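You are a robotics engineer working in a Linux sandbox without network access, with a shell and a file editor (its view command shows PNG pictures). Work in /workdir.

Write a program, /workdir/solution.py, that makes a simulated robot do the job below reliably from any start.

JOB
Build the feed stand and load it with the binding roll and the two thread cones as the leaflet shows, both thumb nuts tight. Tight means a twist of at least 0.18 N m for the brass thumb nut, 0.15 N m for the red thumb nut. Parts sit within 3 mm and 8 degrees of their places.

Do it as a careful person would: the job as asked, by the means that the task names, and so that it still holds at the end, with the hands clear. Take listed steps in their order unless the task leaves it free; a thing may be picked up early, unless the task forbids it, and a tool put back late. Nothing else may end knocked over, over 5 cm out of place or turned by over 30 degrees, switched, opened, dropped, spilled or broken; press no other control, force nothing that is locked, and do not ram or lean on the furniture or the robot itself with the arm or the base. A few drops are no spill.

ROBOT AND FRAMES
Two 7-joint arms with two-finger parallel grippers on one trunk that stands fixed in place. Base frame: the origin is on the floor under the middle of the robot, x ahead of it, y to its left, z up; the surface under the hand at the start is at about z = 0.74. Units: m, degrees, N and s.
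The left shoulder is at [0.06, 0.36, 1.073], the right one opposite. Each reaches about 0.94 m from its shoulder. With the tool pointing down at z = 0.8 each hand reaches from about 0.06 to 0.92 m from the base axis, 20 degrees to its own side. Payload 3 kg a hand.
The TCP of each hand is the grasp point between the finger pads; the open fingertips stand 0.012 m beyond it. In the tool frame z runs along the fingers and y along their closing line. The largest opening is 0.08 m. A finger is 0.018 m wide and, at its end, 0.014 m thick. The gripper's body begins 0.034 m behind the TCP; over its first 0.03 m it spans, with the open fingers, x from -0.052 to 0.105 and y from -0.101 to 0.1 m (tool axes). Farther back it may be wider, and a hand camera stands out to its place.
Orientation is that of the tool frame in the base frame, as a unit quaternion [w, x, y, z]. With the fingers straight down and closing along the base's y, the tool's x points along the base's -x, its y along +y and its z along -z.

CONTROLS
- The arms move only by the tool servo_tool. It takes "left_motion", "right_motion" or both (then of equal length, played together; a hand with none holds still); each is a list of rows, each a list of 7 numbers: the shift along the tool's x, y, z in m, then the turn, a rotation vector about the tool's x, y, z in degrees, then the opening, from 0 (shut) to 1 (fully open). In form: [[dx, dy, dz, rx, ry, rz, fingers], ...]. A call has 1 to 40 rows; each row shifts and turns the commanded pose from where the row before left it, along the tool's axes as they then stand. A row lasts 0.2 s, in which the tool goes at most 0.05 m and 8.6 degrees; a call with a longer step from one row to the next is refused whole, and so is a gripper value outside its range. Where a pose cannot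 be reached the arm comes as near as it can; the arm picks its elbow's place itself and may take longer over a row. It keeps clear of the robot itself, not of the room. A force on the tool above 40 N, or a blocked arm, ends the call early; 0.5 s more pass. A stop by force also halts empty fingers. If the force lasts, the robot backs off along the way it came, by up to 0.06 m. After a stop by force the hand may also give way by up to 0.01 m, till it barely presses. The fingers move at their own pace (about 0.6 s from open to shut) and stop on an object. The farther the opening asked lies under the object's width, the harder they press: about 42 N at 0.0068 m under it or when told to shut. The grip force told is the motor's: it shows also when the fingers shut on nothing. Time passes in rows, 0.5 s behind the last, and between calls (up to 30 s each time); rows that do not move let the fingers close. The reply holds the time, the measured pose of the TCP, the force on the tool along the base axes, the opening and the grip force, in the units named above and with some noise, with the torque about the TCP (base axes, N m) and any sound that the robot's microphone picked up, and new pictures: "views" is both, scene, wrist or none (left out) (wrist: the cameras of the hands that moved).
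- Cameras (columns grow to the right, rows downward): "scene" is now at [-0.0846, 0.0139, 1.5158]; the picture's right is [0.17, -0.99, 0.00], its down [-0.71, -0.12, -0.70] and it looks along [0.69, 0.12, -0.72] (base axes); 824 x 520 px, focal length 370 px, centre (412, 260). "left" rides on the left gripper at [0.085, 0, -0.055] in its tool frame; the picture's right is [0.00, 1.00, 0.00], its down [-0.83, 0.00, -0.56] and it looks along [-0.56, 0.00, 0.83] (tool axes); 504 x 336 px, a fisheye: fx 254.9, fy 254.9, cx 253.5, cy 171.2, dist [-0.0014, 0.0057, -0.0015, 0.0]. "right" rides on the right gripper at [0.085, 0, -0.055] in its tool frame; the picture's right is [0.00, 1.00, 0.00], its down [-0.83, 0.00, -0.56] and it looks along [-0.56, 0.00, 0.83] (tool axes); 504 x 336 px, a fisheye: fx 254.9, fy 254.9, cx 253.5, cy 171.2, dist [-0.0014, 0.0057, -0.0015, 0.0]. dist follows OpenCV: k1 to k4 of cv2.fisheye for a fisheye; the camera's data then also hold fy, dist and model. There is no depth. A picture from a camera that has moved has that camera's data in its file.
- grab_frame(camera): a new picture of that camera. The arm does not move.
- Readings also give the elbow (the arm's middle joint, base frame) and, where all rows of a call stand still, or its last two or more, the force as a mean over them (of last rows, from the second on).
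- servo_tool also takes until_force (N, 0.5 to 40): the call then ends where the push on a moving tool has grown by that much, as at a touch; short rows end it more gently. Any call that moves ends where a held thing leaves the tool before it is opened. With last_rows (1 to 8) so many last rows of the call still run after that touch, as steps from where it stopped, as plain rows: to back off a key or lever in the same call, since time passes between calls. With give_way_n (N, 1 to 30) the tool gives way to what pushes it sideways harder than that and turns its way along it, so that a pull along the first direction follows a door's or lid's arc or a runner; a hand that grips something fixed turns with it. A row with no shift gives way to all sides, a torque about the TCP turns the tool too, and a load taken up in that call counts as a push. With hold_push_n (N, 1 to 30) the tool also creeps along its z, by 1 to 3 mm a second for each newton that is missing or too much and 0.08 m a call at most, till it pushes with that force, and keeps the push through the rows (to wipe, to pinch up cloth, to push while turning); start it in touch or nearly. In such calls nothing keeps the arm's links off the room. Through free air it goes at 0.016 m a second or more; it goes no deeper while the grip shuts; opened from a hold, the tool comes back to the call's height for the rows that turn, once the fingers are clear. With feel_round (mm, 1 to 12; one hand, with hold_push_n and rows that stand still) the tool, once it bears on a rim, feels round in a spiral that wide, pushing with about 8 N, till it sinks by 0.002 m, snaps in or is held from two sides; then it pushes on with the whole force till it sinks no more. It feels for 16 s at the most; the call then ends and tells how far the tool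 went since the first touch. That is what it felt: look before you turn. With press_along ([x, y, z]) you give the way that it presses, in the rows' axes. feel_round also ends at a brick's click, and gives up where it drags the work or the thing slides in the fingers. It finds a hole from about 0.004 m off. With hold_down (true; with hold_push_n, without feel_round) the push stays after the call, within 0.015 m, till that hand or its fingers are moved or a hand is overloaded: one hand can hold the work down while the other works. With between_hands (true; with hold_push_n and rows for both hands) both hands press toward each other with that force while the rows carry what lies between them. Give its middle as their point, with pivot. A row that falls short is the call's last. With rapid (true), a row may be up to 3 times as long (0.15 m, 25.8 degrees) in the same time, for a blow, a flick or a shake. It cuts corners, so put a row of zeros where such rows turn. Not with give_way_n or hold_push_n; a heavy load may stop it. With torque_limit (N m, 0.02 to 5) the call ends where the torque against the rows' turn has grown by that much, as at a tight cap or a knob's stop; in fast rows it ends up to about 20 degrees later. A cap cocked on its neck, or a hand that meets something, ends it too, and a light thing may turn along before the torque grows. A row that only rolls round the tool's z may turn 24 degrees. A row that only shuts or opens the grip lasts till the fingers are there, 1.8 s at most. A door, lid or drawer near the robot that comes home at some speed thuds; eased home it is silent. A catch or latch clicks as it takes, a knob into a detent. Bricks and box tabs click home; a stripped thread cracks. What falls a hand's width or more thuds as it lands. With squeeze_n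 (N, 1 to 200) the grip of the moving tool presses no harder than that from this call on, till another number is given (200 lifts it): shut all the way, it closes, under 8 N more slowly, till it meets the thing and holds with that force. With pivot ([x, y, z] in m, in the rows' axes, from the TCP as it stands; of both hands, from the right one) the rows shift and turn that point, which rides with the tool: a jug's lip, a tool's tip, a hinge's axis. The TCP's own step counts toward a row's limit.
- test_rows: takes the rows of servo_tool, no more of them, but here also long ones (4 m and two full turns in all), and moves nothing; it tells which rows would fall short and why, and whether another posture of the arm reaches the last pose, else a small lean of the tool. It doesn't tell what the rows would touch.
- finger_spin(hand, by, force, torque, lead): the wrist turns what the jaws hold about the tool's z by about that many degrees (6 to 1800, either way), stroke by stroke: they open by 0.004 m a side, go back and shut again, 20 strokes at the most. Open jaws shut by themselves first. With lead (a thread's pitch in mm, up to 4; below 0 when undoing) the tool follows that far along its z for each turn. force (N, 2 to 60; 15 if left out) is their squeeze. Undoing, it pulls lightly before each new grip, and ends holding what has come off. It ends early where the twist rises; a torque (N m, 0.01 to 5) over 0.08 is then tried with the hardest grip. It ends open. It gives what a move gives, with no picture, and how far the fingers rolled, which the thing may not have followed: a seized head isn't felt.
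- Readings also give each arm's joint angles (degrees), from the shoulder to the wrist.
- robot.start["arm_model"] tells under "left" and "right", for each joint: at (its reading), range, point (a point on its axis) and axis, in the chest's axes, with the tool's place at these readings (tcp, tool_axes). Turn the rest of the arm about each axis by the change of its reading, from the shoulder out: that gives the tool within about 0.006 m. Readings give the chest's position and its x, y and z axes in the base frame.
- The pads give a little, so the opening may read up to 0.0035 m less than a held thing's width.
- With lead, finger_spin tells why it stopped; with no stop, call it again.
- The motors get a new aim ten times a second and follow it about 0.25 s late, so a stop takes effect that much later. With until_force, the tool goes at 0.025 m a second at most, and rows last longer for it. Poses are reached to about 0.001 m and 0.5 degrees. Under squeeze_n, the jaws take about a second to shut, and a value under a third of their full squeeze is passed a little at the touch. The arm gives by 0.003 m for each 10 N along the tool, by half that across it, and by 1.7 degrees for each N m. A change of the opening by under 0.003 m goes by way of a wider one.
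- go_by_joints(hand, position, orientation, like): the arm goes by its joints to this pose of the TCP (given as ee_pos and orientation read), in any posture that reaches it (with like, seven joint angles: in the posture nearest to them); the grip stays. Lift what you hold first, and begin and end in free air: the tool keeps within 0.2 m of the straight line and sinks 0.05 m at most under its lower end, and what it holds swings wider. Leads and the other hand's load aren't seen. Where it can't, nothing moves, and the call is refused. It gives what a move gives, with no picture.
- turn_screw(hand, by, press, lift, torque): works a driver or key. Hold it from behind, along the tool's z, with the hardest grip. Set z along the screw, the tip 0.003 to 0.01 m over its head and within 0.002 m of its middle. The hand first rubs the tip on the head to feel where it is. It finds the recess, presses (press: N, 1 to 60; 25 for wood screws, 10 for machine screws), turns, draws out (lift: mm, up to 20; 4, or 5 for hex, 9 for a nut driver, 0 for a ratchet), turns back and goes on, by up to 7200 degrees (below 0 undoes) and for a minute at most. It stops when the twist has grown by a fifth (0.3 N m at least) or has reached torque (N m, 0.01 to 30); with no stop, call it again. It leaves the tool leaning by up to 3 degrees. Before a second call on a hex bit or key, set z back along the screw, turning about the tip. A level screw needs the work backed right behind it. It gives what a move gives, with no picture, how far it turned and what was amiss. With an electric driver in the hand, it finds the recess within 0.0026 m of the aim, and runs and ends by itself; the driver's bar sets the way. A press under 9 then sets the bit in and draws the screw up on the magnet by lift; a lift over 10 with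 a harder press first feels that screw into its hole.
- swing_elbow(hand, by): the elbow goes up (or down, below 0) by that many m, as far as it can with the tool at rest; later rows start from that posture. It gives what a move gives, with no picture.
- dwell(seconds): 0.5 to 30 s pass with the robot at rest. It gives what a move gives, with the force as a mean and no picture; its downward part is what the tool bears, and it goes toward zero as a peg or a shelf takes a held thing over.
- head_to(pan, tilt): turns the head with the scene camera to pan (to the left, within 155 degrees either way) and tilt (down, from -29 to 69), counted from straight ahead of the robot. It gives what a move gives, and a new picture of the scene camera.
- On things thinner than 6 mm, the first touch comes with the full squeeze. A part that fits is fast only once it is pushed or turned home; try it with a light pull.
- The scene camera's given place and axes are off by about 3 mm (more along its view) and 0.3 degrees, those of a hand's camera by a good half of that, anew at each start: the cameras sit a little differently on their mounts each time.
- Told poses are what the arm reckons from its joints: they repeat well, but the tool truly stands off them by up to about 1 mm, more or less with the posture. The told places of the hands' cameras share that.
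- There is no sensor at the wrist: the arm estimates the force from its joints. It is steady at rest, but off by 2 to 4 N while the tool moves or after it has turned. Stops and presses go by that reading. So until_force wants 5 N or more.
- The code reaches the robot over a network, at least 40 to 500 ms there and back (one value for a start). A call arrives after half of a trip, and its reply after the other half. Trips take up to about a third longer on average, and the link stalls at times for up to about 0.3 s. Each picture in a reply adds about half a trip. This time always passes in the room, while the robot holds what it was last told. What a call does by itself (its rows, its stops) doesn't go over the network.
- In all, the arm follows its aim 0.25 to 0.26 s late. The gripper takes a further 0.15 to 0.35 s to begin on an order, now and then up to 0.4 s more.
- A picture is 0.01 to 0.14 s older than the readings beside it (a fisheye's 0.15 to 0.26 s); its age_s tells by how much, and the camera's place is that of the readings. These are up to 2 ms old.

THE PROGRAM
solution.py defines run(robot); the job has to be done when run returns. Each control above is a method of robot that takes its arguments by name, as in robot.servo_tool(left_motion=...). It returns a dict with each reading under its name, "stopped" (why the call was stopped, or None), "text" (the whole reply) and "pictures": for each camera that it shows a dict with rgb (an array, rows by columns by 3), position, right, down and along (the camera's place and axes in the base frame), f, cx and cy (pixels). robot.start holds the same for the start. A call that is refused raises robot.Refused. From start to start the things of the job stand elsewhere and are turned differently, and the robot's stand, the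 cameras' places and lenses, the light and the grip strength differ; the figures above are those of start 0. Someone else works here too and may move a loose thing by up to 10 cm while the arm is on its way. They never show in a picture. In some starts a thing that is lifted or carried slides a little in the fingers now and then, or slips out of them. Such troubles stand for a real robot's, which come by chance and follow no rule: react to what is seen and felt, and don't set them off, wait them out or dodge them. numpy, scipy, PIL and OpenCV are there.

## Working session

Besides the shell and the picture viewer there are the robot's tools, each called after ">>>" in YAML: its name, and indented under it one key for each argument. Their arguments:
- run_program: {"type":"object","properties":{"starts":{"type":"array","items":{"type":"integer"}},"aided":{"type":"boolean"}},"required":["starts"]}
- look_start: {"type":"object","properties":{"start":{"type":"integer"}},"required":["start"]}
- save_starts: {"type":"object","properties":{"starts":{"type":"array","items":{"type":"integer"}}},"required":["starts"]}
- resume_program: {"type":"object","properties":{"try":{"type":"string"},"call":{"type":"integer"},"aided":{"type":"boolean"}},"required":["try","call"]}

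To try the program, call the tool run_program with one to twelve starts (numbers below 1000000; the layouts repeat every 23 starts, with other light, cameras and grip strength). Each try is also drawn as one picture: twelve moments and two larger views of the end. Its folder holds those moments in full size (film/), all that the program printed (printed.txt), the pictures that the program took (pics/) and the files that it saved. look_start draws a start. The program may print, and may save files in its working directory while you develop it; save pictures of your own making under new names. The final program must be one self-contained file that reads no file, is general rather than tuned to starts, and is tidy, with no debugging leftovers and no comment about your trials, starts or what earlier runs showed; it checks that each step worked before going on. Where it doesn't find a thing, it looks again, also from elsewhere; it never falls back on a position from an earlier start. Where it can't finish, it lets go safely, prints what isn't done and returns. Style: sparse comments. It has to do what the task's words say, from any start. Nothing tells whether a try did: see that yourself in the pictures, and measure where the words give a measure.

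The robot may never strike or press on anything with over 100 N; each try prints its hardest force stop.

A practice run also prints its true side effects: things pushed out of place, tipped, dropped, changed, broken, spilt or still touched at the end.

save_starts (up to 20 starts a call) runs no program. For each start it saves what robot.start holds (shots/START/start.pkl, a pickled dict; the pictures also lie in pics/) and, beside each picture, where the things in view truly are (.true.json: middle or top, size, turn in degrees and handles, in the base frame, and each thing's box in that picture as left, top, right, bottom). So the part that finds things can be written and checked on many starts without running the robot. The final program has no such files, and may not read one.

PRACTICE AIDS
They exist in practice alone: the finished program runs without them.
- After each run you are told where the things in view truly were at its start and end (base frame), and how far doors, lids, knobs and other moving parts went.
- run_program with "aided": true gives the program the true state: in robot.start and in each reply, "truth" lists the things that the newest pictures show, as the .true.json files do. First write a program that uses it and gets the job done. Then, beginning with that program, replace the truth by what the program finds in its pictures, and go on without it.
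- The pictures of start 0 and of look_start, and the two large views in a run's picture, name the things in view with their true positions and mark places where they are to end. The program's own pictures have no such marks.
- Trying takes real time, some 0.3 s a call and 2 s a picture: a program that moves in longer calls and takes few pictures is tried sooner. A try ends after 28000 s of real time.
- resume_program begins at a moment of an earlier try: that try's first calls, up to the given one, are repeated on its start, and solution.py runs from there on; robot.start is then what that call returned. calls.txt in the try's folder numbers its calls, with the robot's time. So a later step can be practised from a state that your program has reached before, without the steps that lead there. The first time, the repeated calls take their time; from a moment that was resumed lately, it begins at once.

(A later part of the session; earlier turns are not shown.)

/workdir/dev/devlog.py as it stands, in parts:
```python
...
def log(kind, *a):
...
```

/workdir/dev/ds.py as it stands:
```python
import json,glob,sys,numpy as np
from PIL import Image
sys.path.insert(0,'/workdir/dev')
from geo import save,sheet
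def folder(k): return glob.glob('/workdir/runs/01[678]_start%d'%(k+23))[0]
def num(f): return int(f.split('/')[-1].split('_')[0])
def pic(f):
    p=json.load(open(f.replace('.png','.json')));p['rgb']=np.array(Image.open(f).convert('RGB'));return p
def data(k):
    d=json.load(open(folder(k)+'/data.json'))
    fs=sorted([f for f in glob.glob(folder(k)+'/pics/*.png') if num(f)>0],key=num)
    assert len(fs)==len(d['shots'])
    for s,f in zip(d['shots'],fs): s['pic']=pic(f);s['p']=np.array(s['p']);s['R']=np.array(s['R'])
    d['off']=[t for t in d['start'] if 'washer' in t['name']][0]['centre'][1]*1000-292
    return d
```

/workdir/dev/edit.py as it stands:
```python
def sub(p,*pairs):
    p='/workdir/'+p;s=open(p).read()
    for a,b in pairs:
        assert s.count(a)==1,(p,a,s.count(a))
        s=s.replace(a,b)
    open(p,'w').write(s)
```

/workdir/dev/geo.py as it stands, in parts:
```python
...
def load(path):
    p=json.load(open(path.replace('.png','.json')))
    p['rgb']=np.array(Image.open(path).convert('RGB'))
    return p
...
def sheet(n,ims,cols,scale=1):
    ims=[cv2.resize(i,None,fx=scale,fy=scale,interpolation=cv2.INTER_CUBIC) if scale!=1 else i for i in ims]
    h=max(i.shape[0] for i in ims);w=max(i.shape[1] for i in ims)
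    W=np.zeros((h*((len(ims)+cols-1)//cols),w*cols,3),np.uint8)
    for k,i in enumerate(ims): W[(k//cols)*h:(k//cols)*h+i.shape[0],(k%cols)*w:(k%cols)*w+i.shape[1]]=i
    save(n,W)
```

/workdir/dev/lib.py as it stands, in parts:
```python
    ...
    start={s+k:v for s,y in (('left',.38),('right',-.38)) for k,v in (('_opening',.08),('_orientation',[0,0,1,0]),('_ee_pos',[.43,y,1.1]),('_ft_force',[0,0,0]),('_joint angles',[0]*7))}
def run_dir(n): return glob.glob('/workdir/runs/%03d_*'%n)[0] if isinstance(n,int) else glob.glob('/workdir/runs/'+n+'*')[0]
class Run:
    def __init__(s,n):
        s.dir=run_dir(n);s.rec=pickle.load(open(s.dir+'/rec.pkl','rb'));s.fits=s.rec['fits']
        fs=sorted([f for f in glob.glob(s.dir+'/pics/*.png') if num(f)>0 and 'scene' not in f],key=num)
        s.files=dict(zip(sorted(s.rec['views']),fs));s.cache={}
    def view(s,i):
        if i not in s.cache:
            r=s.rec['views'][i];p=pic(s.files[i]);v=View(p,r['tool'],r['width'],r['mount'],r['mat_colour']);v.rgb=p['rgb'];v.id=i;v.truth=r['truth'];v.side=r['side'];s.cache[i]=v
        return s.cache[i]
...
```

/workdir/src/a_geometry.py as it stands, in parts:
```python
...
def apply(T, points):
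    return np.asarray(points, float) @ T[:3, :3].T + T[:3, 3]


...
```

>>> run_program:
  starts: [5,6,1,16]
  aided: true

```text
start 5: the program ran to its end; ended at 1028 s after 398 calls; force stops 0; side effects: none; picture: runs/022_start5/film.png
truly, at the start (base frame, m): red felt washer middle [0.72, 0.292, 0.763], turned -90.0 degrees; white reel flange middle [0.804, 0.483, 0.759], turned 92.0 degrees; small binding roll middle [0.875, 0.341, 0.764], turned 8.0 degrees; yellow reel flange middle [0.601, 0.445, 0.76], turned -132.0 degrees; brake spring middle [0.653, 0.322, 0.769], turned -90.0 degrees; green guide roller middle [0.593, 0.295, 0.776], turned -90.0 degrees; spool pin middle [0.593, -0.155, 0.794], turned -90.0 degrees; spool plate middle [0.835, -0.168, 0.765], turned -90.0 degrees; orange foam pad middle [0.747, -0.168, 0.765], turned -90.0 degrees; cone holder middle [0.567, -0.264, 0.772], turned -157.0 degrees; small black thread cone middle [0.698, -0.357, 0.797], turned -143.0 degrees; spool pin middle [0.593, -0.207, 0.794], turned -90.0 degrees; spool plate middle [0.835, -0.256, 0.765], turned -90.0 degrees; orange foam pad middle [0.747, -0.256, 0.765], turned -90.0 degrees; cone holder middle [0.644, -0.158, 0.772], turned 37.0 degrees; small red thread cone middle [0.79, -0.368, 0.797], turned -110.0 degrees
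truly, at the end (base frame, m): white reel flange middle [0.694, 0.161, 0.775], turned -17.0 degrees; small binding roll middle [0.693, 0.161, 0.783], turned -33.0 degrees; yellow reel flange middle [0.693, 0.161, 0.804], turned -132.0 degrees; brake spring middle [0.693, 0.161, 0.821], turned 160.0 degrees; green guide roller middle [0.638, 0.091, 0.779], turned 170.0 degrees; spool pin middle [0.676, 0.039, 0.806], turned -95.0 degrees; spool plate middle [0.678, -0.058, 0.786], turned -9.0 degrees; orange foam pad middle [0.676, 0.039, 0.789], turned 0.0 degrees; cone holder middle [0.678, -0.059, 0.813], turned -157.0 degrees; small black thread cone middle [0.698, -0.357, 0.797], turned -143.0 degrees; spool pin middle [0.626, -0.022, 0.768], turned -156.0 degrees; spool plate middle [0.676, 0.039, 0.786], turned -66.0 degrees; orange foam pad middle [0.677, -0.059, 0.789], turned 41.0 degrees; cone holder middle [0.676, 0.039, 0.813], turned 37.0 degrees; small red thread cone middle [0.79, -0.368, 0.797], turned -110.0 degrees; square mast middle [0.845, -0.338, 0.842], turned -90.0 degrees
Trying again: the right arm was stopped: stopped in row 5 (right hand): the held thing left the tool; the commanded pose is now the measured one.
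Trying again: there is no way to take the plate.
Trying again: the right arm was stopped: stopped in row 1 (right hand): the held thing left the tool; the commanded pose is now the measured one.
Trying again: the holder does not sit in its place.
Trying again: there is no way to take the holder.
Trying again: there is no way to take the holder.
Trying again: there is no way to take the holder.
Stopped: the holder could not be fitted. Not fitted: holder, black cone, red cone, mast, guide, red nut.

start 6: the program ran to its end; ended at 1159 s after 410 calls; force stops 0; side effects: none; picture: runs/022_start6/film.png
truly, at the start (base frame, m): red felt washer middle [0.72, 0.242, 0.763], turned -90.0 degrees; white reel flange middle [0.753, 0.429, 0.759], turned 36.0 degrees; small binding roll middle [0.82, 0.248, 0.764], turned -90.0 degrees; yellow reel flange middle [0.59, 0.363, 0.76], turned 87.0 degrees; brake spring middle [0.653, 0.272, 0.769], turned -90.0 degrees; green guide roller middle [0.593, 0.245, 0.776], turned -90.0 degrees; spool pin middle [0.593, -0.205, 0.794], turned -90.0 degrees; spool plate middle [0.835, -0.218, 0.765], turned -90.0 degrees; orange foam pad middle [0.747, -0.218, 0.765], turned -90.0 degrees; cone holder middle [0.829, -0.005, 0.772], turned 48.0 degrees; small black thread cone middle [0.63, -0.427, 0.797], turned -50.0 degrees; spool pin middle [0.593, -0.257, 0.794], turned -90.0 degrees; spool plate middle [0.835, -0.306, 0.765], turned -90.0 degrees; orange foam pad middle [0.747, -0.306, 0.765], turned -90.0 degrees; cone holder middle [0.861, -0.466, 0.76], turned -137.0 degrees; small red thread cone middle [0.675, -0.239, 0.797], turned -82.0 degrees
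truly, at the end (base frame, m): white reel flange middle [0.695, 0.11, 0.775], turned -104.0 degrees; small binding roll middle [0.695, 0.11, 0.783], turned -100.0 degrees; yellow reel flange middle [0.695, 0.11, 0.804], turned 87.0 degrees; brake spring middle [0.694, 0.11, 0.821], turned -109.0 degrees; green guide roller middle [0.639, 0.041, 0.779], turned 170.0 degrees; spool pin middle [0.677, -0.012, 0.806], turned -90.0 degrees; spool plate middle [0.677, -0.11, 0.786], turned 10.0 degrees; orange foam pad middle [0.677, -0.11, 0.789], turned -80.0 degrees; cone holder middle [0.829, -0.005, 0.772], turned 48.0 degrees; small black thread cone middle [0.63, -0.427, 0.797], turned -50.0 degrees; spool pin middle [0.677, -0.11, 0.806], turned -91.0 degrees; spool plate middle [0.677, -0.012, 0.786], turned -20.0 degrees; orange foam pad middle [0.677, -0.011, 0.789], turned 1.0 degrees; cone holder middle [0.676, -0.011, 0.813], turned -6.0 degrees; small red thread cone middle [0.675, -0.239, 0.797], turned -82.0 degrees; square mast middle [0.845, -0.388, 0.842], turned -90.0 degrees
Trying again: the holder does not sit in its place.
Trying again: the holder is not to be found.
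Trying again: the holder is not to be found.
Trying again: the holder is not to be found.
Stopped: the holder could not be fitted. Not fitted: holder, holder, black cone, red cone, mast, guide, red nut.

start 1: the program ran to its end; ended at 247 s after 106 calls; force stops 4, the hardest at 40 N; side effects: none; picture: runs/022_start1/film.png
truly, at the start (base frame, m): red felt washer middle [0.72, 0.292, 0.763], turned -90.0 degrees; white reel flange middle [0.79, 0.485, 0.759], turned 2.0 degrees; small binding roll middle [0.82, 0.298, 0.764], turned -90.0 degrees; yellow reel flange middle [0.638, 0.502, 0.76], turned -101.0 degrees; brake spring middle [0.653, 0.322, 0.769], turned -90.0 degrees; green guide roller middle [0.593, 0.295, 0.776], turned -90.0 degrees; spool pin middle [0.593, -0.155, 0.794], turned -90.0 degrees; spool plate middle [0.835, -0.168, 0.765], turned -90.0 degrees; orange foam pad middle [0.747, -0.168, 0.765], turned -90.0 degrees; cone holder middle [0.555, 0.027, 0.772], turned 144.0 degrees; small black thread cone middle [0.777, -0.366, 0.797], turned 75.0 degrees; spool pin middle [0.593, -0.207, 0.794], turned -90.0 degrees; spool plate middle [0.835, -0.256, 0.765], turned -90.0 degrees; orange foam pad middle [0.747, -0.256, 0.765], turned -90.0 degrees; cone holder middle [0.648, -0.335, 0.772], turned 135.0 degrees; small red thread cone middle [0.655, -0.42, 0.785], turned 126.0 degrees
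truly, at the end (base frame, m): white reel flange middle [0.695, 0.16, 0.775], turned -58.0 degrees; small binding roll middle [0.696, 0.159, 0.783], turned -161.0 degrees; yellow reel flange middle [0.638, 0.502, 0.76], turned -101.0 degrees; brake spring middle [0.653, 0.322, 0.769], turned -90.0 degrees; green guide roller middle [0.639, 0.09, 0.779], turned 170.0 degrees; spool pin middle [0.593, -0.155, 0.794], turned -90.0 degrees; spool plate middle [0.835, -0.168, 0.765], turned -90.0 degrees; orange foam pad middle [0.747, -0.168, 0.765], turned -90.0 degrees; cone holder middle [0.555, 0.027, 0.772], turned 144.0 degrees; small black thread cone middle [0.777, -0.366, 0.797], turned 75.0 degrees; spool pin middle [0.593, -0.207, 0.794], turned -90.0 degrees; spool plate middle [0.835, -0.256, 0.765], turned -90.0 degrees; orange foam pad middle [0.747, -0.256, 0.765], turned -90.0 degrees; cone holder middle [0.648, -0.335, 0.772], turned 135.0 degrees; small red thread cone middle [0.655, -0.42, 0.785], turned 126.0 degrees; square mast middle [0.845, -0.338, 0.842], turned -90.0 degrees
Trying again: the left arm was stopped: stopped in row 14 (left hand): the force on the tool passed its limit at 40 N (the readings are from after the stop); the commanded pose is now the measured one.
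Trying again: the left arm was stopped: stopped in row 3 (left hand): the force on the tool passed its limit at 40 N (the readings are from after the stop); the commanded pose is now the measured one.
Trying again: the left arm was stopped: stopped in row 4 (left hand): the force on the tool passed its limit at 40 N (the readings are from after the stop); the commanded pose is now the measured one.
Trying again: the left arm was stopped: stopped in row 3 (left hand): the force on the tool passed its limit at 40 N (the readings are from after the stop); the commanded pose is now the measured one.
Stopped: the yellow flange could not be fitted. Not fitted: yellow flange, spring, brass nut, pin, pin, plate, plate, pad, pad, holder, holder, black cone, red cone, mast, guide, red nut.

start 16: the program ran to its end; ended at 1055 s after 480 calls; force stops 0; side effects: none; picture: runs/022_start16/film.png
truly, at the start (base frame, m): red felt washer middle [0.72, 0.342, 0.763], turned -90.0 degrees; white reel flange middle [0.812, 0.536, 0.759], turned -79.0 degrees; small binding roll middle [0.82, 0.348, 0.764], turned -90.0 degrees; yellow reel flange middle [0.623, 0.497, 0.76], turned -41.0 degrees; brake spring middle [0.653, 0.372, 0.769], turned -90.0 degrees; green guide roller middle [0.593, 0.345, 0.776], turned -90.0 degrees; spool pin middle [0.593, -0.105, 0.794], turned -90.0 degrees; spool plate middle [0.835, -0.118, 0.765], turned -90.0 degrees; orange foam pad middle [0.747, -0.118, 0.765], turned -90.0 degrees; cone holder middle [0.629, -0.326, 0.772], turned -153.0 degrees; small black thread cone middle [0.925, -0.188, 0.785], turned 60.0 degrees; spool pin middle [0.593, -0.157, 0.794], turned -90.0 degrees; spool plate middle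 [0.835, -0.206, 0.765], turned -90.0 degrees; orange foam pad middle [0.747, -0.206, 0.765], turned -90.0 degrees; cone holder middle [0.661, -0.257, 0.772], turned -155.0 degrees; small red thread cone middle [0.557, -0.229, 0.797], turned -155.0 degrees
truly, at the end (base frame, m): white reel flange middle [0.694, 0.21, 0.775], turned -127.0 degrees; small binding roll middle [0.693, 0.21, 0.783], turned 150.0 degrees; yellow reel flange middle [0.694, 0.21, 0.804], turned -40.0 degrees; brake spring middle [0.693, 0.211, 0.821], turned -159.0 degrees; green guide roller middle [0.638, 0.141, 0.779], turned -160.0 degrees; spool pin middle [0.677, 0.089, 0.806], turned -78.0 degrees; spool plate middle [0.676, -0.009, 0.786], turned 59.0 degrees; orange foam pad middle [0.676, 0.089, 0.789], turned -1.0 degrees; cone holder middle [0.665, -0.129, 0.772], turned -107.0 degrees; small black thread cone middle [0.925, -0.188, 0.785], turned 60.0 degrees; spool pin middle [0.676, -0.009, 0.806], turned -90.0 degrees; spool plate middle [0.676, 0.089, 0.786], turned 39.0 degrees; orange foam pad middle [0.677, -0.009, 0.789], turned 31.0 degrees; cone holder middle [0.677, 0.089, 0.813], turned 7.0 degrees; small red thread cone middle [0.557, -0.229, 0.797], turned -155.0 degrees; square mast middle [0.845, -0.288, 0.842], turned -90.0 degrees
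Trying again: the right arm was stopped: stopped in row 5 (right hand): the held thing left the tool; the commanded pose is now the measured one.
Trying again: there is no way to take the plate.
Trying again: the holder does not sit in its place.
Trying again: the holder would not go to its place.
Trying again: the holder would not go to its place.
Trying again: the holder would not go to its place.
Stopped: the holder could not be fitted. Not fitted: holder, holder, black cone, red cone, mast, guide, red nut.
```

```bash
cd /workdir && cat > dev/tail.sh <<'E'
#!/bin/bash
# tail.sh run from to : log lines between calls
awk -v a=$2 -v b=$3 '$1>=a && $1<=b' /workdir/runs/$1*/log.txt | cut -c1-175
E
chmod +x dev/tail.sh; dev/tail.sh 022_start5 130 400 | grep -v "stroke 11" | grep -v "AIM\|host base" | head -150
```

```text
 131   349   touch left 2.4 F [2.6, -0.6, 0.8] z 851.9 stop
 147   386   onpost brass nut [0.0, 0.1, 5.0] t0.6 score 0.80 share 0.47 
 147   386 height 4.992801032673356
 163   426   onpost brass nut [0.1, -0.1, 2.8] t0.5 score 0.79 share 0.49 
 163   426 height 2.8301883762343323
 179   468   onpost brass nut [-0.0, 0.1, 0.3] t0.5 score 0.79 share 0.47 
 179   468 height 0.31352385826585305
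 195   506   onpost brass nut [0.2, -0.3, 0.2] t0.5 score 0.80 share 0.47 
 195   506 height 0.22530807694977284
 198   514     stroke 34 w 31.6 F [0.7, -1.2, 1.9] M [0.33, -0.08, 0.27] z 844.0 26.2
 203   525     stroke 34 w 31.6 F [-0.1, -2.0, 1.3] M [0.41, -0.06, 0.21] z 844.0 26.5
 207   532   onpost brass nut [-0.1, -0.3, 0.4] t0.4 score 0.67 share 0.61 
 207   532 PLAN pin pin left cost 0.3 pitch 0 from [593.0, -156.0, 751.0] 
 208   537   inspect pin [-0.4, 1.7, 0.4] [0.2, -0.3, 0.0] score 0.73 share 0.69 TRUE-est [0.7, -0.9, 0.4] tilt 0
 209   540   inspect pin [-0.0, -0.8, -0.8] [0.1, 0.2, 0.0] score 0.82 share 0.62 TRUE-est [0.6, -0.0, 1.2] tilt 0
 212   546   grip w 7.2 (8.0) F [2.0, -1.0, -1.2] 25.5
 214   551   hold firm [-0.4, 0.0, -0.3] [-0.0, -0.2, 0.0] slid [-21.4, -0.6, -1.7] [0.4, -13.7, 0.1] [0.48, 0.54] TRUE-est [0.3, -0.0, 1.1] tilt 0
 217   556   entry left 0.4 F [0.9, 1.9, 0.6] z 844.7 
 219   559   down left 1.4 F [0.3, 1.0, 1.2] z 832.2 
 222   564   onpost pin [0.0, 0.3, 0.3] t0.4 score 0.42 share 0.67 TRUE-est [0.0, 0.0, 1.0] tilt 0
 222   564 PLAN pin pin right cost 0.4 pitch 0 from [593.0, -208.0, 751.0] 
 225   573   inspect pin [-0.3, -0.1, 0.2] [-0.1, -0.3, 0.0] score 0.72 share 0.61 TRUE-est [0.6, 0.8, 0.3] tilt 0
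 226   576   inspect pin [-0.1, 0.1, -0.2] [-0.1, 0.1, -0.0] score 0.74 share 0.61 TRUE-est [0.6, 0.6, 0.6] tilt 0
 229   581   grip w 7.2 (8.0) F [-1.1, 0.1, -0.9] 26.6
 231   586   hold firm [-0.1, -0.0, -0.3] [-0.0, -0.0, 0.0] slid [5.4, 0.1, -8.7] [-0.1, 8.4, 0.0] [0.48, 0.39] TRUE-est [0.2, 0.3, 0.2] tilt 0
 234   592   entry left 0.4 F [-0.7, -2.5, -0.5] z 846.1 
 236   594   down left 1.4 F [-3.4, -0.3, 3.1] z 833.5 
 239   600   onpost pin [-0.0, -0.4, -0.8] t0.2 score 0.48 share 0.67 TRUE-est [0.2, 0.9, 1.3] tilt 0
 239   600 PLAN plate plate right cost 1.5 pitch 0 from [836.0, -257.0, 760.0] 
 241   609   inspect plate [-0.1, 0.4, 0.1] [-0.0, -0.0, -0.0] score 0.73 share 0.56 TRUE-est [-0.4, 0.4, 1.0] tilt 0
 242   614   inspect plate [-0.2, 0.3, 0.7] [0.1, 0.0, -0.0] score 0.80 share 0.60 TRUE-est [-0.2, 0.1, 0.3] tilt 0
 245   620   grip w 58.8 (60.0) F [0.3, 0.9, 1.4] 17.7
 247   625   hold firm [0.0, 0.1, 0.0] [0.1, -0.0, 0.0] slid [-0.1, 0.1, 0.2] [0.2, -0.2, -0.0] [0.71, 0.71] TRUE-est [-0.5, 0.6, 0.6] tilt 1
 247   625   host pin [0.9, -0.3, -0.0] [0.2, 0.6, 0.0] share 0.57 at [675.9, 38.1, 763.4] t0.9
 250   630   entry left 0.6 F [0.6, -0.7, -0.7] z 852.3 
 252   634   down left 1.5 F [0.6, -0.1, 0.9] z 815.7 
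 255   640   onpost plate [0.2, 0.2, -0.1] t0.9 score 0.70 share 0.43 TRUE-est [0.7, -0.1, 0.7] tilt 0
 255   640 PLAN plate plate right cost 1.9 pitch 9 from [836.0, -168.0, 760.0] 
 257   649   inspect plate [-0.3, 0.3, 0.1] [0.0, -0.1, -0.0] score 0.81 share 0.61 TRUE-est [-0.3, 0.1, 1.0] tilt 0
 258   652   inspect plate [0.0, -0.2, 0.5] [-0.1, -0.0, 0.0] score 0.83 share 0.58 TRUE-est [-0.3, 0.3, 0.4] tilt 0
 261   658   grip w 58.8 (60.0) F [-0.2, -0.4, 0.1] 17.6
 262   660 STOPPED stopped in row 5 (right hand): the held thing left the tool; the commanded pose is now the measured one [834.2, -168.5, 814.5]
 262   660 TROUBLE the right arm was stopped: stopped in row 5 (right hand): the held thing left the tool; the commanded pose is now the measured one
 267   676 found plate 0.56 [872.3, 184.6, 757.7] t50 False
 267   676 PLAN plate none
 267   676 TROUBLE there is no way to take the plate
 273   698 found plate 0.0
 278   719 found plate 0.71 [830.9, -169.5, 759.0] t0 True
 278   719 PLAN plate plate right cost 1.8 pitch 9 from [831.0, -169.0, 759.0] 
 280   728   inspect plate [-1.3, 0.0, -0.9] [0.0, -0.1, 0.0] score 0.59 share 0.34 TRUE-est [-0.7, -0.5, 4.9] tilt 23
 281   732   inspect plate [0.1, -0.1, -0.3] [0.0, -0.0, 0.0] score 0.56 share 0.30 TRUE-est [-0.8, -0.4, 5.2] tilt 23
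 284   738   grip w 58.4 (60.0) F [-1.0, -0.8, -1.3] 17.8
 286   744   hold firm [-0.0, 0.0, 0.1] [-0.0, -0.1, 0.0] slid [-2.2, 0.4, -5.3] [-3.3, -21.6, -0.1] [0.44, 0.65] TRUE-est [0.1, -0.5, 5.7] tilt 22
 286   744   host pin [0.2, 0.9, 0.1] [-0.7, 0.2, 0.0] share 0.40 at [676.5, -59.9, 762.7] t0.9
 289   749   entry left 2.2 F [-0.2, -1.4, 3.9] z 852.4 
 290   751   hold firm [0.1, 0.1, 0.1] [-0.0, -0.1, -0.0] slid [-2.1, 0.4, -5.4] [-3.5, -21.3, -0.1] [0.43, 0.67] TRUE-est [0.3, 0.2, 5.6] tilt 21
 290   751   host pin [0.1, 0.1, 0.0] [-0.1, 0.1, -0.0] share 0.38 at [676.1, -60.2, 762.9] t1.0
 293   756   entry left 0.4 F [0.5, 0.9, 1.7] z 850.4 
 295   760   down left 31.5 F [0.0, -1.0, 0.4] z 845.9 stop
 296   762   hold firm [-0.1, 0.0, -0.0] [-0.0, 0.0, 0.0] slid [-2.0, 0.2, -5.6] [-3.3, -21.1, -0.1] [0.43, 0.66] TRUE-est [0.4, -0.3, 6.3] tilt 20
 296   762   host pin [0.0, -0.0, -0.0] [0.0, 0.0, -0.0] share 0.12 at [676.7, -59.9, 762.6] t1.0
 299   767   entry left 0.7 F [-0.9, 0.2, -1.3] z 849.6 
 301   770   down left 0.4 F [0.6, 1.3, 1.5] z 814.2 
 304   776   onpost plate [0.1, 0.3, 1.3] t1.2 score 0.58 share 0.57 TRUE-est [0.2, 0.2, 0.1] tilt 0
 304   776 PLAN pad pad right cost 0.8 pitch 0 from [747.0, -169.0, 761.0] 
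 307   786   inspect pad [0.0, 0.1, 0.2] [0.0, -0.0, -0.0] score 0.94 share 0.72 TRUE-est [0.1, 0.4, 0.1] tilt 0
 308   789   inspect pad [-0.0, 0.1, -0.2] [0.1, -0.4, -0.0] score 0.97 share 0.75 TRUE-est [0.2, 0.3, 0.3] tilt 0
 311   795   grip w 50.4 (50.6) F [-2.0, -0.3, 0.3] 10.4
 313   801   hold firm [0.2, 0.1, -0.2] [0.1, 0.1, 0.0] slid [0.5, 0.1, -0.4] [0.6, 0.4, -0.0] [0.79, 0.79] TRUE-est [-0.0, 0.9, -0.2] tilt 1
 313   801   host pin [-0.3, 0.1, 0.0] [-0.1, -0.3, -0.0] share 0.67 at [676.2, 38.8, 763.4] t0.6
 316   806   entry left 0.9 F [-1.8, 1.4, 0.6] z 851.9 
 318   810   down left 0.7 F [-1.3, -2.4, 0.6] z 815.7 
 321   815   onpost pad [-0.0, -0.6, 0.9] t0.9 score 0.89 share 0.76 TRUE-est [-0.3, 1.1, -0.3] tilt 0
 321   815 PLAN pad pad right cost 0.9 pitch 0 from [747.0, -257.0, 761.0] 
 322   820   inspect pad [-0.1, -0.1, 0.1] [0.1, -0.1, -0.0] score 0.92 share 0.75 TRUE-est [0.3, 0.6, 0.2] tilt 0
 323   824   inspect pad [0.2, 0.1, -0.3] [-0.1, -0.2, -0.0] score 0.98 share 0.73 TRUE-est [0.1, 0.5, 0.5] tilt 0
 326   830   grip w 50.4 (50.6) F [-0.6, 0.5, 0.9] 9.9
 328   833 STOPPED stopped in row 1 (right hand): the held thing left the tool; the commanded pose is now the measured one [747.7, -256.6, 814.6]
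 328   833 TROUBLE the right arm was stopped: stopped in row 1 (right hand): the held thing left the tool; the commanded pose is now the measured one
 333   847 found pad 1.02 [747.2, -256.3, 759.5] t0 False
 333   847 PLAN pad pad right cost 0.9 pitch 0 from [747.0, -256.0, 760.0] 
 334   853   inspect pad [-0.1, -0.1, 1.3] [0.0, -0.2, -0.0] score 0.94 share 0.72 TRUE-est [-0.1, 0.4, 0.1] tilt 0
 335   857   inspect pad [0.2, 0.2, -0.4] [-0.1, -0.3, -0.0] score 0.98 share 0.73 TRUE-est [-0.2, 0.2, 0.5] tilt 0
 338   863   grip w 50.0 (50.6) F [-0.1, 1.2, 0.8] 10.2
 340   871   hold firm [0.2, 0.1, -0.3] [0.1, -0.2, -0.0] slid [0.6, 0.2, -0.5] [0.5, -0.0, -0.0] [0.79, 0.8] TRUE-est [0.5, 0.1, -0.1] tilt 2
 340   871   host pin [0.2, 0.1, 0.0] [-0.0, 0.1, -0.0] share 0.06 at [676.5, -60.0, 762.6] t1.1
 343   876   entry left 1.2 F [-2.2, 0.6, -0.3] z 850.3 
 345   880   down left 0.6 F [-0.3, -0.4, -1.5] z 816.3 
 348   885   onpost pad [0.1, -0.0, 2.3] t1.0 score 0.93 share 0.64 TRUE-est [0.3, 0.6, -0.9] tilt 0
 348   885 PLAN holder holder right cost 0.2 pitch 0 from [643.0, -159.0, 752.0] 
 349   887   inspect holder [1.4, 1.3, 0.2] [0.0, -0.1, -0.0] score 0.76 share 0.32 TRUE-est [-0.8, -0.3, 0.1] tilt 0
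 350   891   inspect holder [0.1, -0.8, -0.1] [-0.1, -0.1, -0.0] score 0.74 share 0.27 TRUE-est [-0.9, 0.4, 0.3] tilt 0
 353   896   grip w 29.6 (29.0) F [0.0, 1.1, 0.4] 18.1
 355   901   hold firm [0.0, -0.1, 0.2] [0.0, -0.1, 0.0] slid [-12.6, -2.0, 14.9] [1.5, -8.0, 0.4] [0.37, 0.58] TRUE-est [-1.0, 0.5, 0.6] tilt 0
 355   901   host pin [-0.5, 0.9, -0.0] [-0.7, -0.4, 0.0] share 0.74 at [675.8, 38.5, 763.3] t0.2
 358   906   entry left 1.0 F [-1.1, 0.3, 0.2] z 875.9 
 360   911   down left 1.5 F [0.3, 0.6, 2.9] z 825.8 
 363   917   onpost holder [-0.0, -0.0, 1.4] t0.3 score 0.80 share 0.37 TRUE-est [0.3, 0.5, -0.7] tilt 0
 363   917 PLAN holder holder right cost 0.9 pitch 0 from [567.0, -265.0, 752.0] 
 364   921   inspect holder [-0.2, 0.5, 0.0] [-0.0, 0.1, -0.0] score 0.69 share 0.27 TRUE-est [0.6, 0.5, -0.3] tilt 0
 365   924   inspect holder [-0.0, -0.3, 0.2] [-0.1, 0.1, -0.0] score 0.78 share 0.35 TRUE-est [0.6, 0.7, -0.5] tilt 0
 368   930   grip w 29.2 (29.0) F [1.4, 1.4, 1.5] 18.4
 370   935   hold firm [0.6, -0.1, 0.3] [0.0, 0.3, -0.0] slid [5.5, 0.4, -7.9] [-0.3, 8.1, 0.1] [0.36, 0.47] TRUE-est [1.5, 0.6, -0.4] tilt 1
 370   935   host pin [-0.3, 0.1, -0.0] [-0.0, -0.2, 0.0] share 0.12 at [676.2, -60.3, 762.5] t1.0
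 373   940   entry left 1.1 F [1.3, 1.1, 1.1] z 873.7 
 375   944   down left 3.0 F [-2.0, 0.4, 4.8] z 826.7 
 378   950   onpost holder [0.4, -0.4, 4.0] t1.1 score 0.72 share 0.36 TRUE-est [1.2, 0.9, -2.5] tilt 0
 378   950 TROUBLE the holder does not sit in its place
 383   966 found holder 0.64 [906.9, -176.0, 756.7] t96 False
 383   966 PLAN holder none
 383   966 TROUBLE there is no way to take the holder
 389   991 found holder 0.66 [912.2, -135.5, 754.4] t96 False
 389   991 PLAN holder none
 389   991 TROUBLE there is no way to take the holder
 394  1013 found holder 0.67 [911.7, -135.6, 754.5] t96 False
 394  1013 PLAN holder none
 394  1013 TROUBLE there is no way to take the holder
```

```bash
cd /workdir && dev/tail.sh 022_start1 84 400 | grep -v "AIM\|host base" | head -20; echo; dev/tail.sh 022_start6 215 400 | grep -v "AIM\|host base\|inspect" | grep -A12 "PLAN holder" | head -24; echo;  dev/tail.sh 022_start16 230 420 | grep -v "AIM\|host base" | grep -B3 -A9 "STOPPED\|PLAN holder" | head -64; grep -h "stroke 34\|height" runs/022_start{6,16}/log.txt
```

```text
  84   209   down left 3.8 F [-2.2, 1.0, -0.9] z 811.0 stop
  91   220   push left 0.2 F [1.3, 1.4, 0.2] z 799.8 
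  92   223   onpost roll [0.7, -0.4, 0.2] t0.1 score 0.87 share 0.90 TRUE-est [0.3, -0.1, -1.5] tilt 0
  92   223 PLAN yellow flange yellow flange left cost 1.9 pitch 25 from [638.0, 500.0, 753.0] 
  93   227 STOPPED stopped in row 14 (left hand): the force on the tool passed its limit at 40 N (the readings are from after the stop); the commanded pose is now the measured
  93   227 TROUBLE the left arm was stopped: stopped in row 14 (left hand): the force on the tool passed its limit at 40 N (the readings are from after the stop); the commande
  95   230 PLAN yellow flange yellow flange left cost 1.9 pitch 25 from [638.0, 500.0, 753.0] 
  96   231 STOPPED stopped in row 3 (left hand): the force on the tool passed its limit at 40 N (the readings are from after the stop); the commanded pose is now the measured 
  96   231 TROUBLE the left arm was stopped: stopped in row 3 (left hand): the force on the tool passed its limit at 40 N (the readings are from after the stop); the commanded
  98   234 PLAN yellow flange yellow flange left cost 1.9 pitch 25 from [638.0, 500.0, 753.0] 
  99   236 STOPPED stopped in row 4 (left hand): the force on the tool passed its limit at 40 N (the readings are from after the stop); the commanded pose is now the measured 
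  99   236 TROUBLE the left arm was stopped: stopped in row 4 (left hand): the force on the tool passed its limit at 40 N (the readings are from after the stop); the commanded
 101   238 PLAN yellow flange yellow flange left cost 1.9 pitch 25 from [638.0, 500.0, 753.0] 
 102   240 STOPPED stopped in row 3 (left hand): the force on the tool passed its limit at 40 N (the readings are from after the stop); the commanded pose is now the measured 
 102   240 TROUBLE the left arm was stopped: stopped in row 3 (left hand): the force on the tool passed its limit at 40 N (the readings are from after the stop); the commanded
  84   211   down left 1.7 F [-0.7, 0.9, 2.9] z 807.8 
  91   223   push left 1.0 F [2.6, 0.3, 1.1] z 798.9 
  92   226   onpost roll [1.0, -1.3, 0.7] t0.4 score 0.83 share 0.86 TRUE-est [0.4, -0.1, -0.4] tilt 0
  92   226 PLAN yellow flange yellow flange left cost 0.6 pitch 0 from [622.0, 497.0, 752.0] 
  93   233   inspect yellow flange [0.9, 0.1, -0.7] [0.3, 0.4, -0.0] score 0.86 share 0.83 TRUE-est [0.1, 0.2, 0.5] tilt 0

 299   694 PLAN holder holder right cost 1.4 pitch 17 from [861.0, -467.0, 739.0] 
 304   711   grip w 29.4 (29.0) F [0.0, -0.5, 0.4] 18.5
 306   720   hold firm [-0.1, 0.0, -0.5] [0.0, 0.2, -0.0] slid [-2.1, -0.9, 0.5] [1.0, 0.4, -0.3] [0.5, 0.53] TRUE-est [-0.5, 0.7, 1.7] tilt 1
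 306   720   host pin [0.3, 0.0, -0.0] [-0.0, 0.2, 0.0] share 0.84 at [676.3, -11.8, 760.8] t0.6
 309   724   entry left 0.8 F [-0.9, -0.2, -1.2] z 872.6 
 311   729   down left 2.5 F [-0.1, 0.2, 1.5] z 823.4 stop
 314   734   onpost holder [-0.1, 0.0, 2.8] t0.5 score 0.62 share 0.34 TRUE-est [-0.5, 1.2, 0.4] tilt 0
 314   734 TROUBLE the holder does not sit in its place
 319   752 found holder 0.0
 325   780 found holder 0.0
 331   807 found holder 0.0
 337   838 found holder 0.0
 343   868 found holder 0.0

 257   582   inspect plate [-0.1, -0.0, 0.6] [0.1, -0.2, -0.0] score 0.83 share 0.58 TRUE-est [-0.1, -0.3, 1.0] tilt 0
 258   585   inspect plate [-0.0, -0.1, 0.6] [0.0, 0.2, 0.0] score 0.82 share 0.51 TRUE-est [-0.1, -0.2, 0.4] tilt 0
 261   590   grip w 58.7 (60.0) F [0.6, -1.1, -0.7] 18.7
 262   592 STOPPED stopped in row 5 (right hand): the held thing left the tool; the commanded pose is now the measured one [833.3, -118.4, 819.7]
 262   592 TROUBLE the right arm was stopped: stopped in row 5 (right hand): the held thing left the tool; the commanded pose is now the measured one
 267   607 found plate 0.56 [873.2, 227.2, 760.9] t57 False
 267   607 PLAN plate none
 267   607 TROUBLE there is no way to take the plate
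 273   626 found plate 0.0
 278   646 found plate 0.81 [836.2, -118.0, 759.3] t0 True
 278   646 PLAN plate plate right cost 2.1 pitch 17 from [836.0, -118.0, 759.0] 
 280   654   inspect plate [-0.5, 0.4, 0.7] [0.0, -0.1, -0.0] score 0.83 share 0.60 TRUE-est [0.3, -0.4, 1.1] tilt 0
 281   657   inspect plate [-0.1, -0.4, 0.8] [-0.1, 0.2, 0.0] score 0.83 share 0.54 TRUE-est [0.3, -0.0, 0.2] tilt 0
--
 321   742   entry left 0.5 F [-0.7, -0.3, 0.6] z 849.7 
 323   745   down left 1.0 F [-0.5, -0.6, 0.7] z 814.4 
 326   750   onpost pad [0.1, -0.6, 1.6] t1.0 score 0.83 share 0.80 TRUE-est [0.2, 0.7, -0.0] tilt 0
 326   750 PLAN holder holder right cost 0.3 pitch 0 from [660.0, -257.0, 751.0] 
 327   754   inspect holder [-0.2, 0.5, 0.0] [0.0, 0.2, 0.0] score 0.82 share 0.37 TRUE-est [0.7, -0.1, 0.5] tilt 0
 328   757   inspect holder [-0.0, -0.3, 0.4] [-0.1, 0.2, 0.0] score 0.84 share 0.34 TRUE-est [0.6, 0.1, 0.2] tilt 0
 331   761   grip w 29.5 (29.0) F [-1.0, 0.3, 1.4] 18.9
 333   769   hold firm [0.2, 0.1, 0.0] [0.0, 0.1, 0.0] slid [0.8, -0.2, 0.2] [0.4, 1.6, -0.0] [0.41, 0.42] TRUE-est [-0.6, -0.6, 0.4] tilt 1
 333   769   host pin [-0.0, 1.1, -0.0] [-0.8, -0.0, 0.0] share 0.82 at [676.4, 88.1, 762.2] t0.7
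 336   773   entry left 0.6 F [-0.7, 0.6, 1.3] z 874.2 
 338   777   down left 2.8 F [-0.4, -1.0, 4.6] z 825.5 
 341   783   onpost holder [-0.0, -0.1, 2.6] t0.8 score 0.69 share 0.41 TRUE-est [-0.9, 0.7, -0.8] tilt 0
 341   783 TROUBLE the holder does not sit in its place
 347   802 found holder 0.5 [524.9, 56.8, 768.4] t96 False
 347   802 PLAN holder holder right cost 0.7 pitch 0 from [629.0, -327.0, 751.0] 
 350   823   inspect holder [0.2, -1.1, 1.3] [-1.3, -0.5, 0.0] score 0.88 share 0.43 TRUE-est [0.4, 1.4, -0.6] tilt 0
 351   826   inspect holder [-0.4, 1.1, -1.0] [0.4, 0.9, -0.0] score 0.86 share 0.34 TRUE-est [0.4, 0.4, 0.4] tilt 0
 354   831   grip w 29.5 (29.0) F [-1.1, 0.0, -1.2] 17.9
 356   836   hold firm [0.0, -0.1, 0.0] [0.0, 0.1, 0.0] slid [-13.6, 0.6, 12.7] [-0.5, -20.7, -0.0] [0.43, 0.52] TRUE-est [0.5, 0.5, 0.7] tilt 1
 356   836   host pin [-0.3, -0.2, -0.0] [0.1, -0.2, -0.0] share 0.50 at [676.1, 88.2, 761.9] t0.4
 359   841   entry left 0.3 F [0.3, -0.3, 2.0] z 873.5 
 361   844   down left 42.4 F [0.0, -0.3, 0.2] z 865.1 stop
 362   846   hold firm [-0.0, -0.1, -0.2] [0.1, 0.1, 0.0] slid [8.3, -0.3, -8.6] [0.3, 24.5, -0.0] [0.4, 0.52] TRUE-est [0.2, -0.3, 0.2] tilt 1
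 362   846   host pin [-0.3, 0.0, -0.0] [-0.0, -0.3, 0.0] share 0.48 at [676.4, 88.5, 762.0] t0.2
--
 387   885   hold firm [0.2, -0.0, -0.0] [0.0, 0.1, 0.0] slid [-15.2, -2.1, 12.2] [1.6, -20.7, 0.2] [0.38, 0.54] TRUE-est [0.1, 0.7, 0.4] tilt 1
 389   888   touch left 2.6 F [-0.5, -0.6, -0.2] z 783.9 stop
 392   893   inspect holder [0.9, -0.2, -0.1] [-0.1, -0.0, 0.0] score 0.75 share 0.34 TRUE-est [-0.0, 1.1, 1.1] tilt 0
 392   893 PLAN holder holder right cost 0.1 pitch 0 from [666.0, -130.0, 751.0] 
 393   902   inspect holder [-0.5, 0.6, 0.8] [-0.1, -0.0, 0.0] score 0.89 share 0.40 TRUE-est [0.5, 0.5, 0.3] tilt 0
 394   905   inspect holder [-0.2, -0.4, 0.4] [-0.2, -0.0, 0.0] score 0.81 share 0.37 TRUE-est [0.7, 0.8, -0.1] tilt 0
 397   910   grip w 29.5 (29.0) F [0.7, -0.4, 0.6] 18.1
 399   915   hold firm [0.6, 0.1, 0.2] [-0.1, 0.3, -0.0] slid [-12.7, 0.4, 14.7] [-0.2, -6.4, -0.1] [0.45, 0.54] TRUE-est [0.7, 0.3, -0.1] tilt 1
 399   915   host pin [0.2, -0.1, 0.0] [0.1, 0.1, -0.0] share 0.46 at [676.3, 88.2, 762.1] t0.5
 402   919   entry left 0.9 F [-0.2, 0.1, 1.1] z 874.7 
 404   922   down left 42.8 F [0.6, 0.2, 0.2] z 865.7 stop
 405   924   hold firm [0.1, 0.3, 0.1] [-0.1, 0.1, 0.0] slid [-14.8, 0.5, 12.8] [-0.2, -20.8, 0.0] [0.44, 0.54] TRUE-est [1.2, 0.6, -0.2] tilt 0
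 405   924   host pin [0.2, 0.2, 0.0] [-0.2, 0.1, 0.0] share 0.52 at [676.2, 88.4, 762.2] t0.7
 148   369 height 5.105384069938964
 164   408 height 2.6728116078319317
 180   444 height 0.2560739715162299
 196   482 height 0.08543997697563555
 199   488     stroke 34 w 31.1 F [0.3, 3.6, -0.8] M [-0.15, -0.24, 0.32] z 843.4 34.1
 204   498     stroke 34 w 30.8 F [-0.4, -0.5, -1.1] M [-0.21, 0.2, 0.29] z 844.0 33.6
 147   343 height 5.312459572059424
 163   380 height 2.529891875681983
 179   417 height 0.24979621946522457
 195   453 height 0.09658262798507167
 198   459     stroke 34 w 30.8 F [-5.1, -4.2, 1.3] M [0.26, -0.28, 0.19] z 845.0 22.0
 203   468     stroke 34 w 30.8 F [-5.8, -3.8, 1.1] M [0.31, -0.26, 0.39] z 844.6 23.0
```

```bash
cd /workdir/dev && python - <<'E'
from lib import *
r=Run('022_start1')
for m in r.rec['moves']:
    c,side,cmd,got,F,w,j,opt,el=m
    if 92<=c<=97: print(c,side,cmd[:3,3].round(),cmd[:3,2].round(2),cmd[:3,0].round(2),got[:3,3].round(1),F,round(w,1),j,el,opt)
fs=sorted(glob.glob(r.dir+'/film/*.png'))
ims=[np.array(Image.open(f).convert('RGB')) for f in fs[-2:]]
r5=Run('022_start5')
for c in (286,296,304,378): ims.append(cv2.resize((255*(r5.view(c).rgb/255.)**.7).astype(np.uint8),(600,400)))
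sheet('show',ims,2)
E
grep -n "262 \|261 " ../runs/022_start5/calls.txt; cat ../runs/022_start5/printed.txt | head -20
```

```text
92 left [721. 257. 883.] [-0.  0. -1.] [0.53 0.85 0.  ] [721.1 256.4 883.2] [ 0.8 -0.4  0.6] 59.9 [5.1, 33.6, 4.4, 99.4, -3.7, 47.0, -111.3] [0.3021, 0.3318, 1.2911] {}
93 left [621. 497. 838.] [ 0.01 -0.01 -1.  ] [-0.34 -0.94  0.  ] [621.4 497.9 838.4] [8.3 8.6 1.6] 40.9 [18.2, 30.3, -31.7, 120.1, 27.2, 36.6, 37.8] [0.2829, 0.3318, 1.31] {}
94 left [623. 497. 796.] [-0. -0. -1.] [-1. -0.  0.] [623.3 496.7 795.7] [6.3 4.8 0.5] 40.9 [2.8, 32.6, -15.5, 119.6, 16.3, 29.7, -24.5] [0.2979, 0.3708, 1.2961] {}
95 left [623. 497. 788.] [-0. -0. -1.] [-1. -0.  0.] [622.8 496.7 788. ] [5.3 5.  1.4] 40.9 [1.9, 33.6, -14.7, 119.1, 16.8, 29.7, -25.6] [0.3022, 0.3731, 1.2919] {}
96 left [623. 497. 768.] [-0. -0. -1.] [-1. -0.  0.] [622.8 496.2 767.9] [-0.2 -0.6  1.2] 40.9 [1.1, 36.2, -13.6, 118.5, 18.0, 27.1, -25.8] [0.3121, 0.3737, 1.2811] {'until_force': 10}
97 left [623. 496. 768.] [ 0. -0. -1.] [-1. -0. -0.] [622.7 496.2 767.9] [-0.3 -0.3  0.6] 29.3 [1.2, 36.2, -13.6, 118.5, 18.0, 27.1, -25.8] [0.3121, 0.3737, 1.2811] {'squeeze_n': 25}
261:261 657.7 s servo_tool
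262:262 660.1 s servo_tool
Trying again: the right arm was stopped: stopped in row 5 (right hand): the held thing left the tool; the commanded pose is now the measured one.
Trying again: there is no way to take the plate.
Trying again: the right arm was stopped: stopped in row 1 (right hand): the held thing left the tool; the commanded pose is now the measured one.
Trying again: the holder does not sit in its place.
Trying again: there is no way to take the holder.
Trying again: there is no way to take the holder.
Trying again: there is no way to take the holder.
Stopped: the holder could not be fitted. Not fitted: holder, black cone, red cone, mast, guide, red nut.
```

View /workdir/pics/show.png

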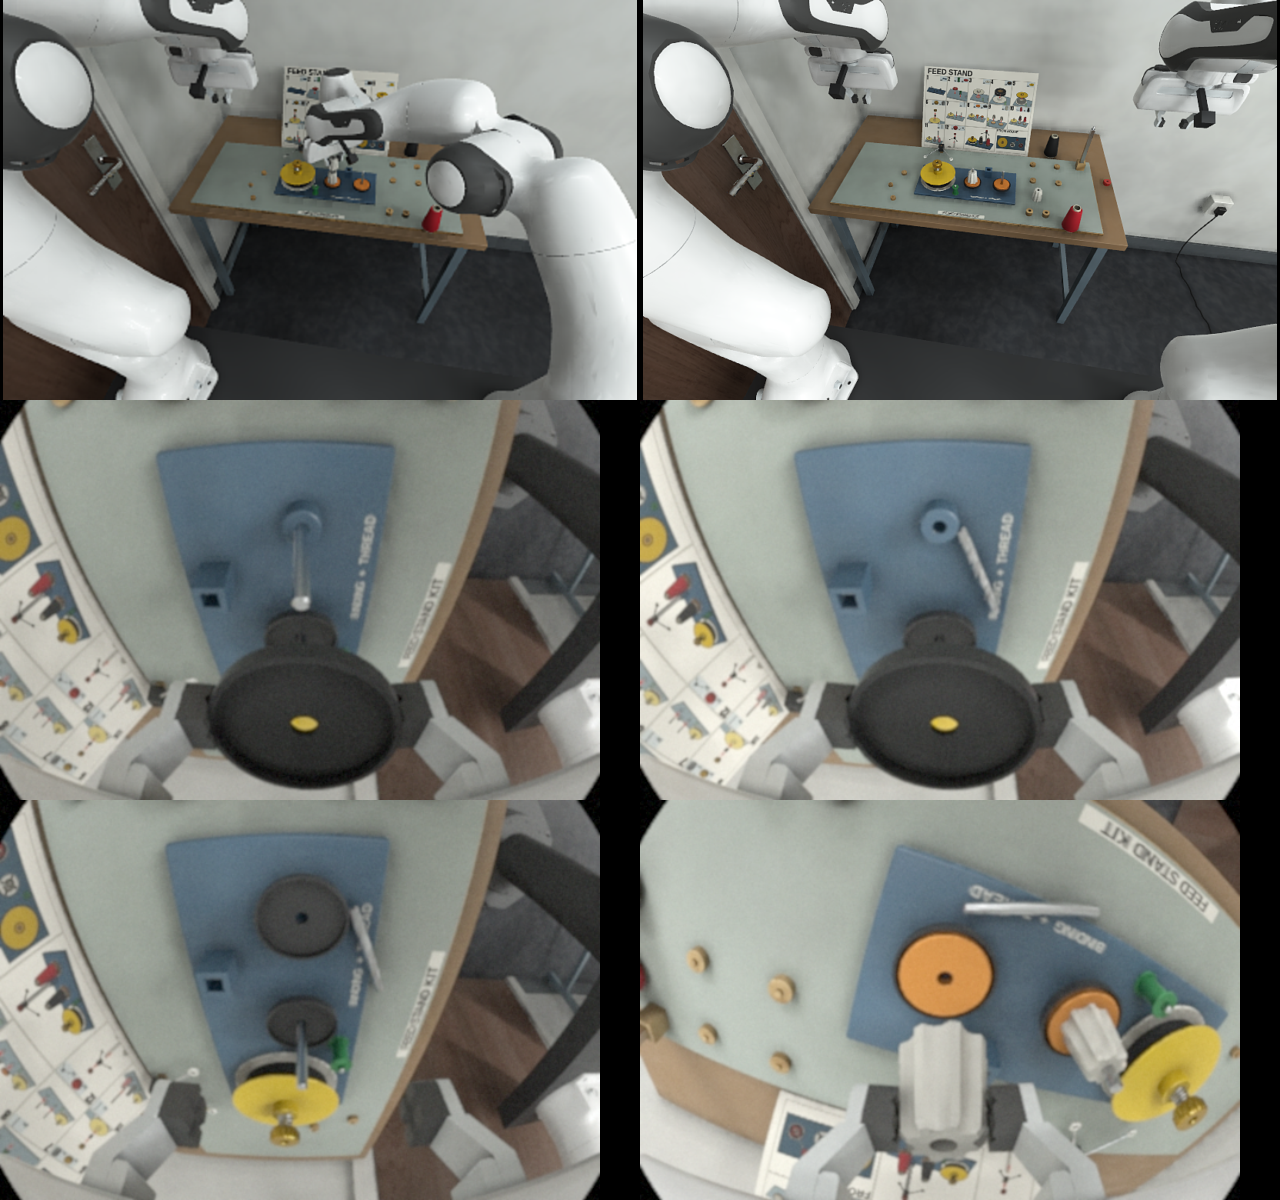

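```bash
cd /workdir/dev && python - <<'E'
from edit import sub
sub('dev/lib.py',("else glob.glob('/workdir/runs/'+n+'*')[0]","else '/workdir/runs/'+n.replace('_','_start').replace('startstart','start')"),
("s.files=dict(zip(sorted(s.rec['views']),fs));s.cache={}","""s.files={};s.cache={};k=0
        for i in sorted(s.rec['views']):
            r=s.rec['views'][i]
            while k<len(fs) and (r['side'] not in fs[k] or np.linalg.norm(1000*np.array(json.load(open(fs[k][:-3]+'json'))['position'])-apply(r['tool'],[85,0,-55]))>4): k+=1
            if k<len(fs): s.files[i]=fs[k];k+=1"""))
open('tail.sh','w').write('''#!/bin/bash
awk -v a=$2 -v b=$3 '$1>=a && $1<=b' /workdir/runs/${1/_/_start}/log.txt | cut -c1-175
''')
E
python - <<'E'
from lib import *
r=Run('022_1')
for m in r.rec['moves']:
    c,side,cmd,got,F,w,j,opt,el=m
    if 92<=c<=97: print(c,side,cmd[:3,3].round(),cmd[:3,2].round(2),cmd[:3,0].round(2),got[:3,3].round(1),got[:3,2].round(2),got[:3,0].round(2),F,round(w,1),j,el,opt)
fs=sorted(glob.glob(r.dir+'/film/*.png'));print(fs)
ims=[np.array(Image.open(f).convert('RGB')) for f in fs[-2:]]
sheet('show',ims,2)
E
```

```text
92 left [678. 211. 885.] [ 0. -0. -1.] [-0.31  0.95 -0.  ] [678.2 211.2 884.7] [ 0.   -0.01 -1.  ] [-0.31  0.95 -0.01] [2.1 0.7 0.7] 60.5 [9.2, 28.3, 4.6, 108.2, -2.6, 43.4, -57.0] [0.278, 0.3181, 1.3121] {}
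93 left [639. 515. 842.] [-0.21  0.18 -0.96] [-0.97 -0.17  0.18] [640.2 511.3 868.2] [-0.22  0.22 -0.95] [-0.97 -0.18  0.18] [-0.1 -1.4 -0.7] 41.4 [9.6, 31.3, -22.4, 108.1, -4.7, 52.7, 1.5] [0.2911, 0.3531, 1.3039] {}
94 left [640. 511. 868.] [-0.22  0.22 -0.95] [-0.97 -0.18  0.18] [640.2 510.7 867.8] [-0.22  0.21 -0.95] [-0.97 -0.18  0.18] [-0.4 -2.  -1.6] 52.4 [9.3, 31.2, -22.1, 108.1, -4.2, 52.8, 1.0] [0.291, 0.3538, 1.304] {}
95 left [640. 511. 900.] [-0.22  0.21 -0.95] [-0.97 -0.18  0.18] [639.9 510.5 900.4] [-0.22  0.21 -0.95] [-0.97 -0.18  0.18] [-1.3 -0.5 -3.4] 52.4 [9.8, 27.8, -22.7, 107.9, -5.2, 56.2, 1.0] [0.2771, 0.3552, 1.317] {}
96 left [639. 515. 842.] [-0.21  0.18 -0.96] [-0.97 -0.17  0.18] [641.1 509.5 881.2] [-0.22  0.22 -0.95] [-0.97 -0.17  0.18] [ 0.9  1.  -2.2] 41.4 [9.4, 30.0, -22.1, 107.8, -4.7, 54.3, 1.0] [0.286, 0.354, 1.3089] {}
97 left [641. 509. 881.] [-0.22  0.22 -0.95] [-0.97 -0.17  0.18] [640.9 510.3 881.7] [-0.22  0.21 -0.95] [-0.97 -0.17  0.18] [ 0.9 -0.5 -3.6] 52.4 [9.2, 29.9, -22.0, 107.8, -4.4, 54.5, 0.7] [0.286, 0.3549, 1.309] {}
['/workdir/runs/022_start1/film/00_0s.png', '/workdir/runs/022_start1/film/01_22s.png', '/workdir/runs/022_start1/film/02_36s.png', '/workdir/runs/022_start1/film/03_58s.png', '/workdir/runs/022_start1/film/04_72s.png', '/workdir/runs/022_start1/film/05_101s.png', '/workdir/runs/022_start1/film/06_117s.png', '/workdir/runs/022_start1/film/07_141s.png', '/workdir/runs/022_start1/film/08_160s.png', '/workdir/runs/022_start1/film/09_191s.png', '/workdir/runs/022_start1/film/10_214s.png', '/workdir/runs/022_start1/film/11_247s.png']
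```

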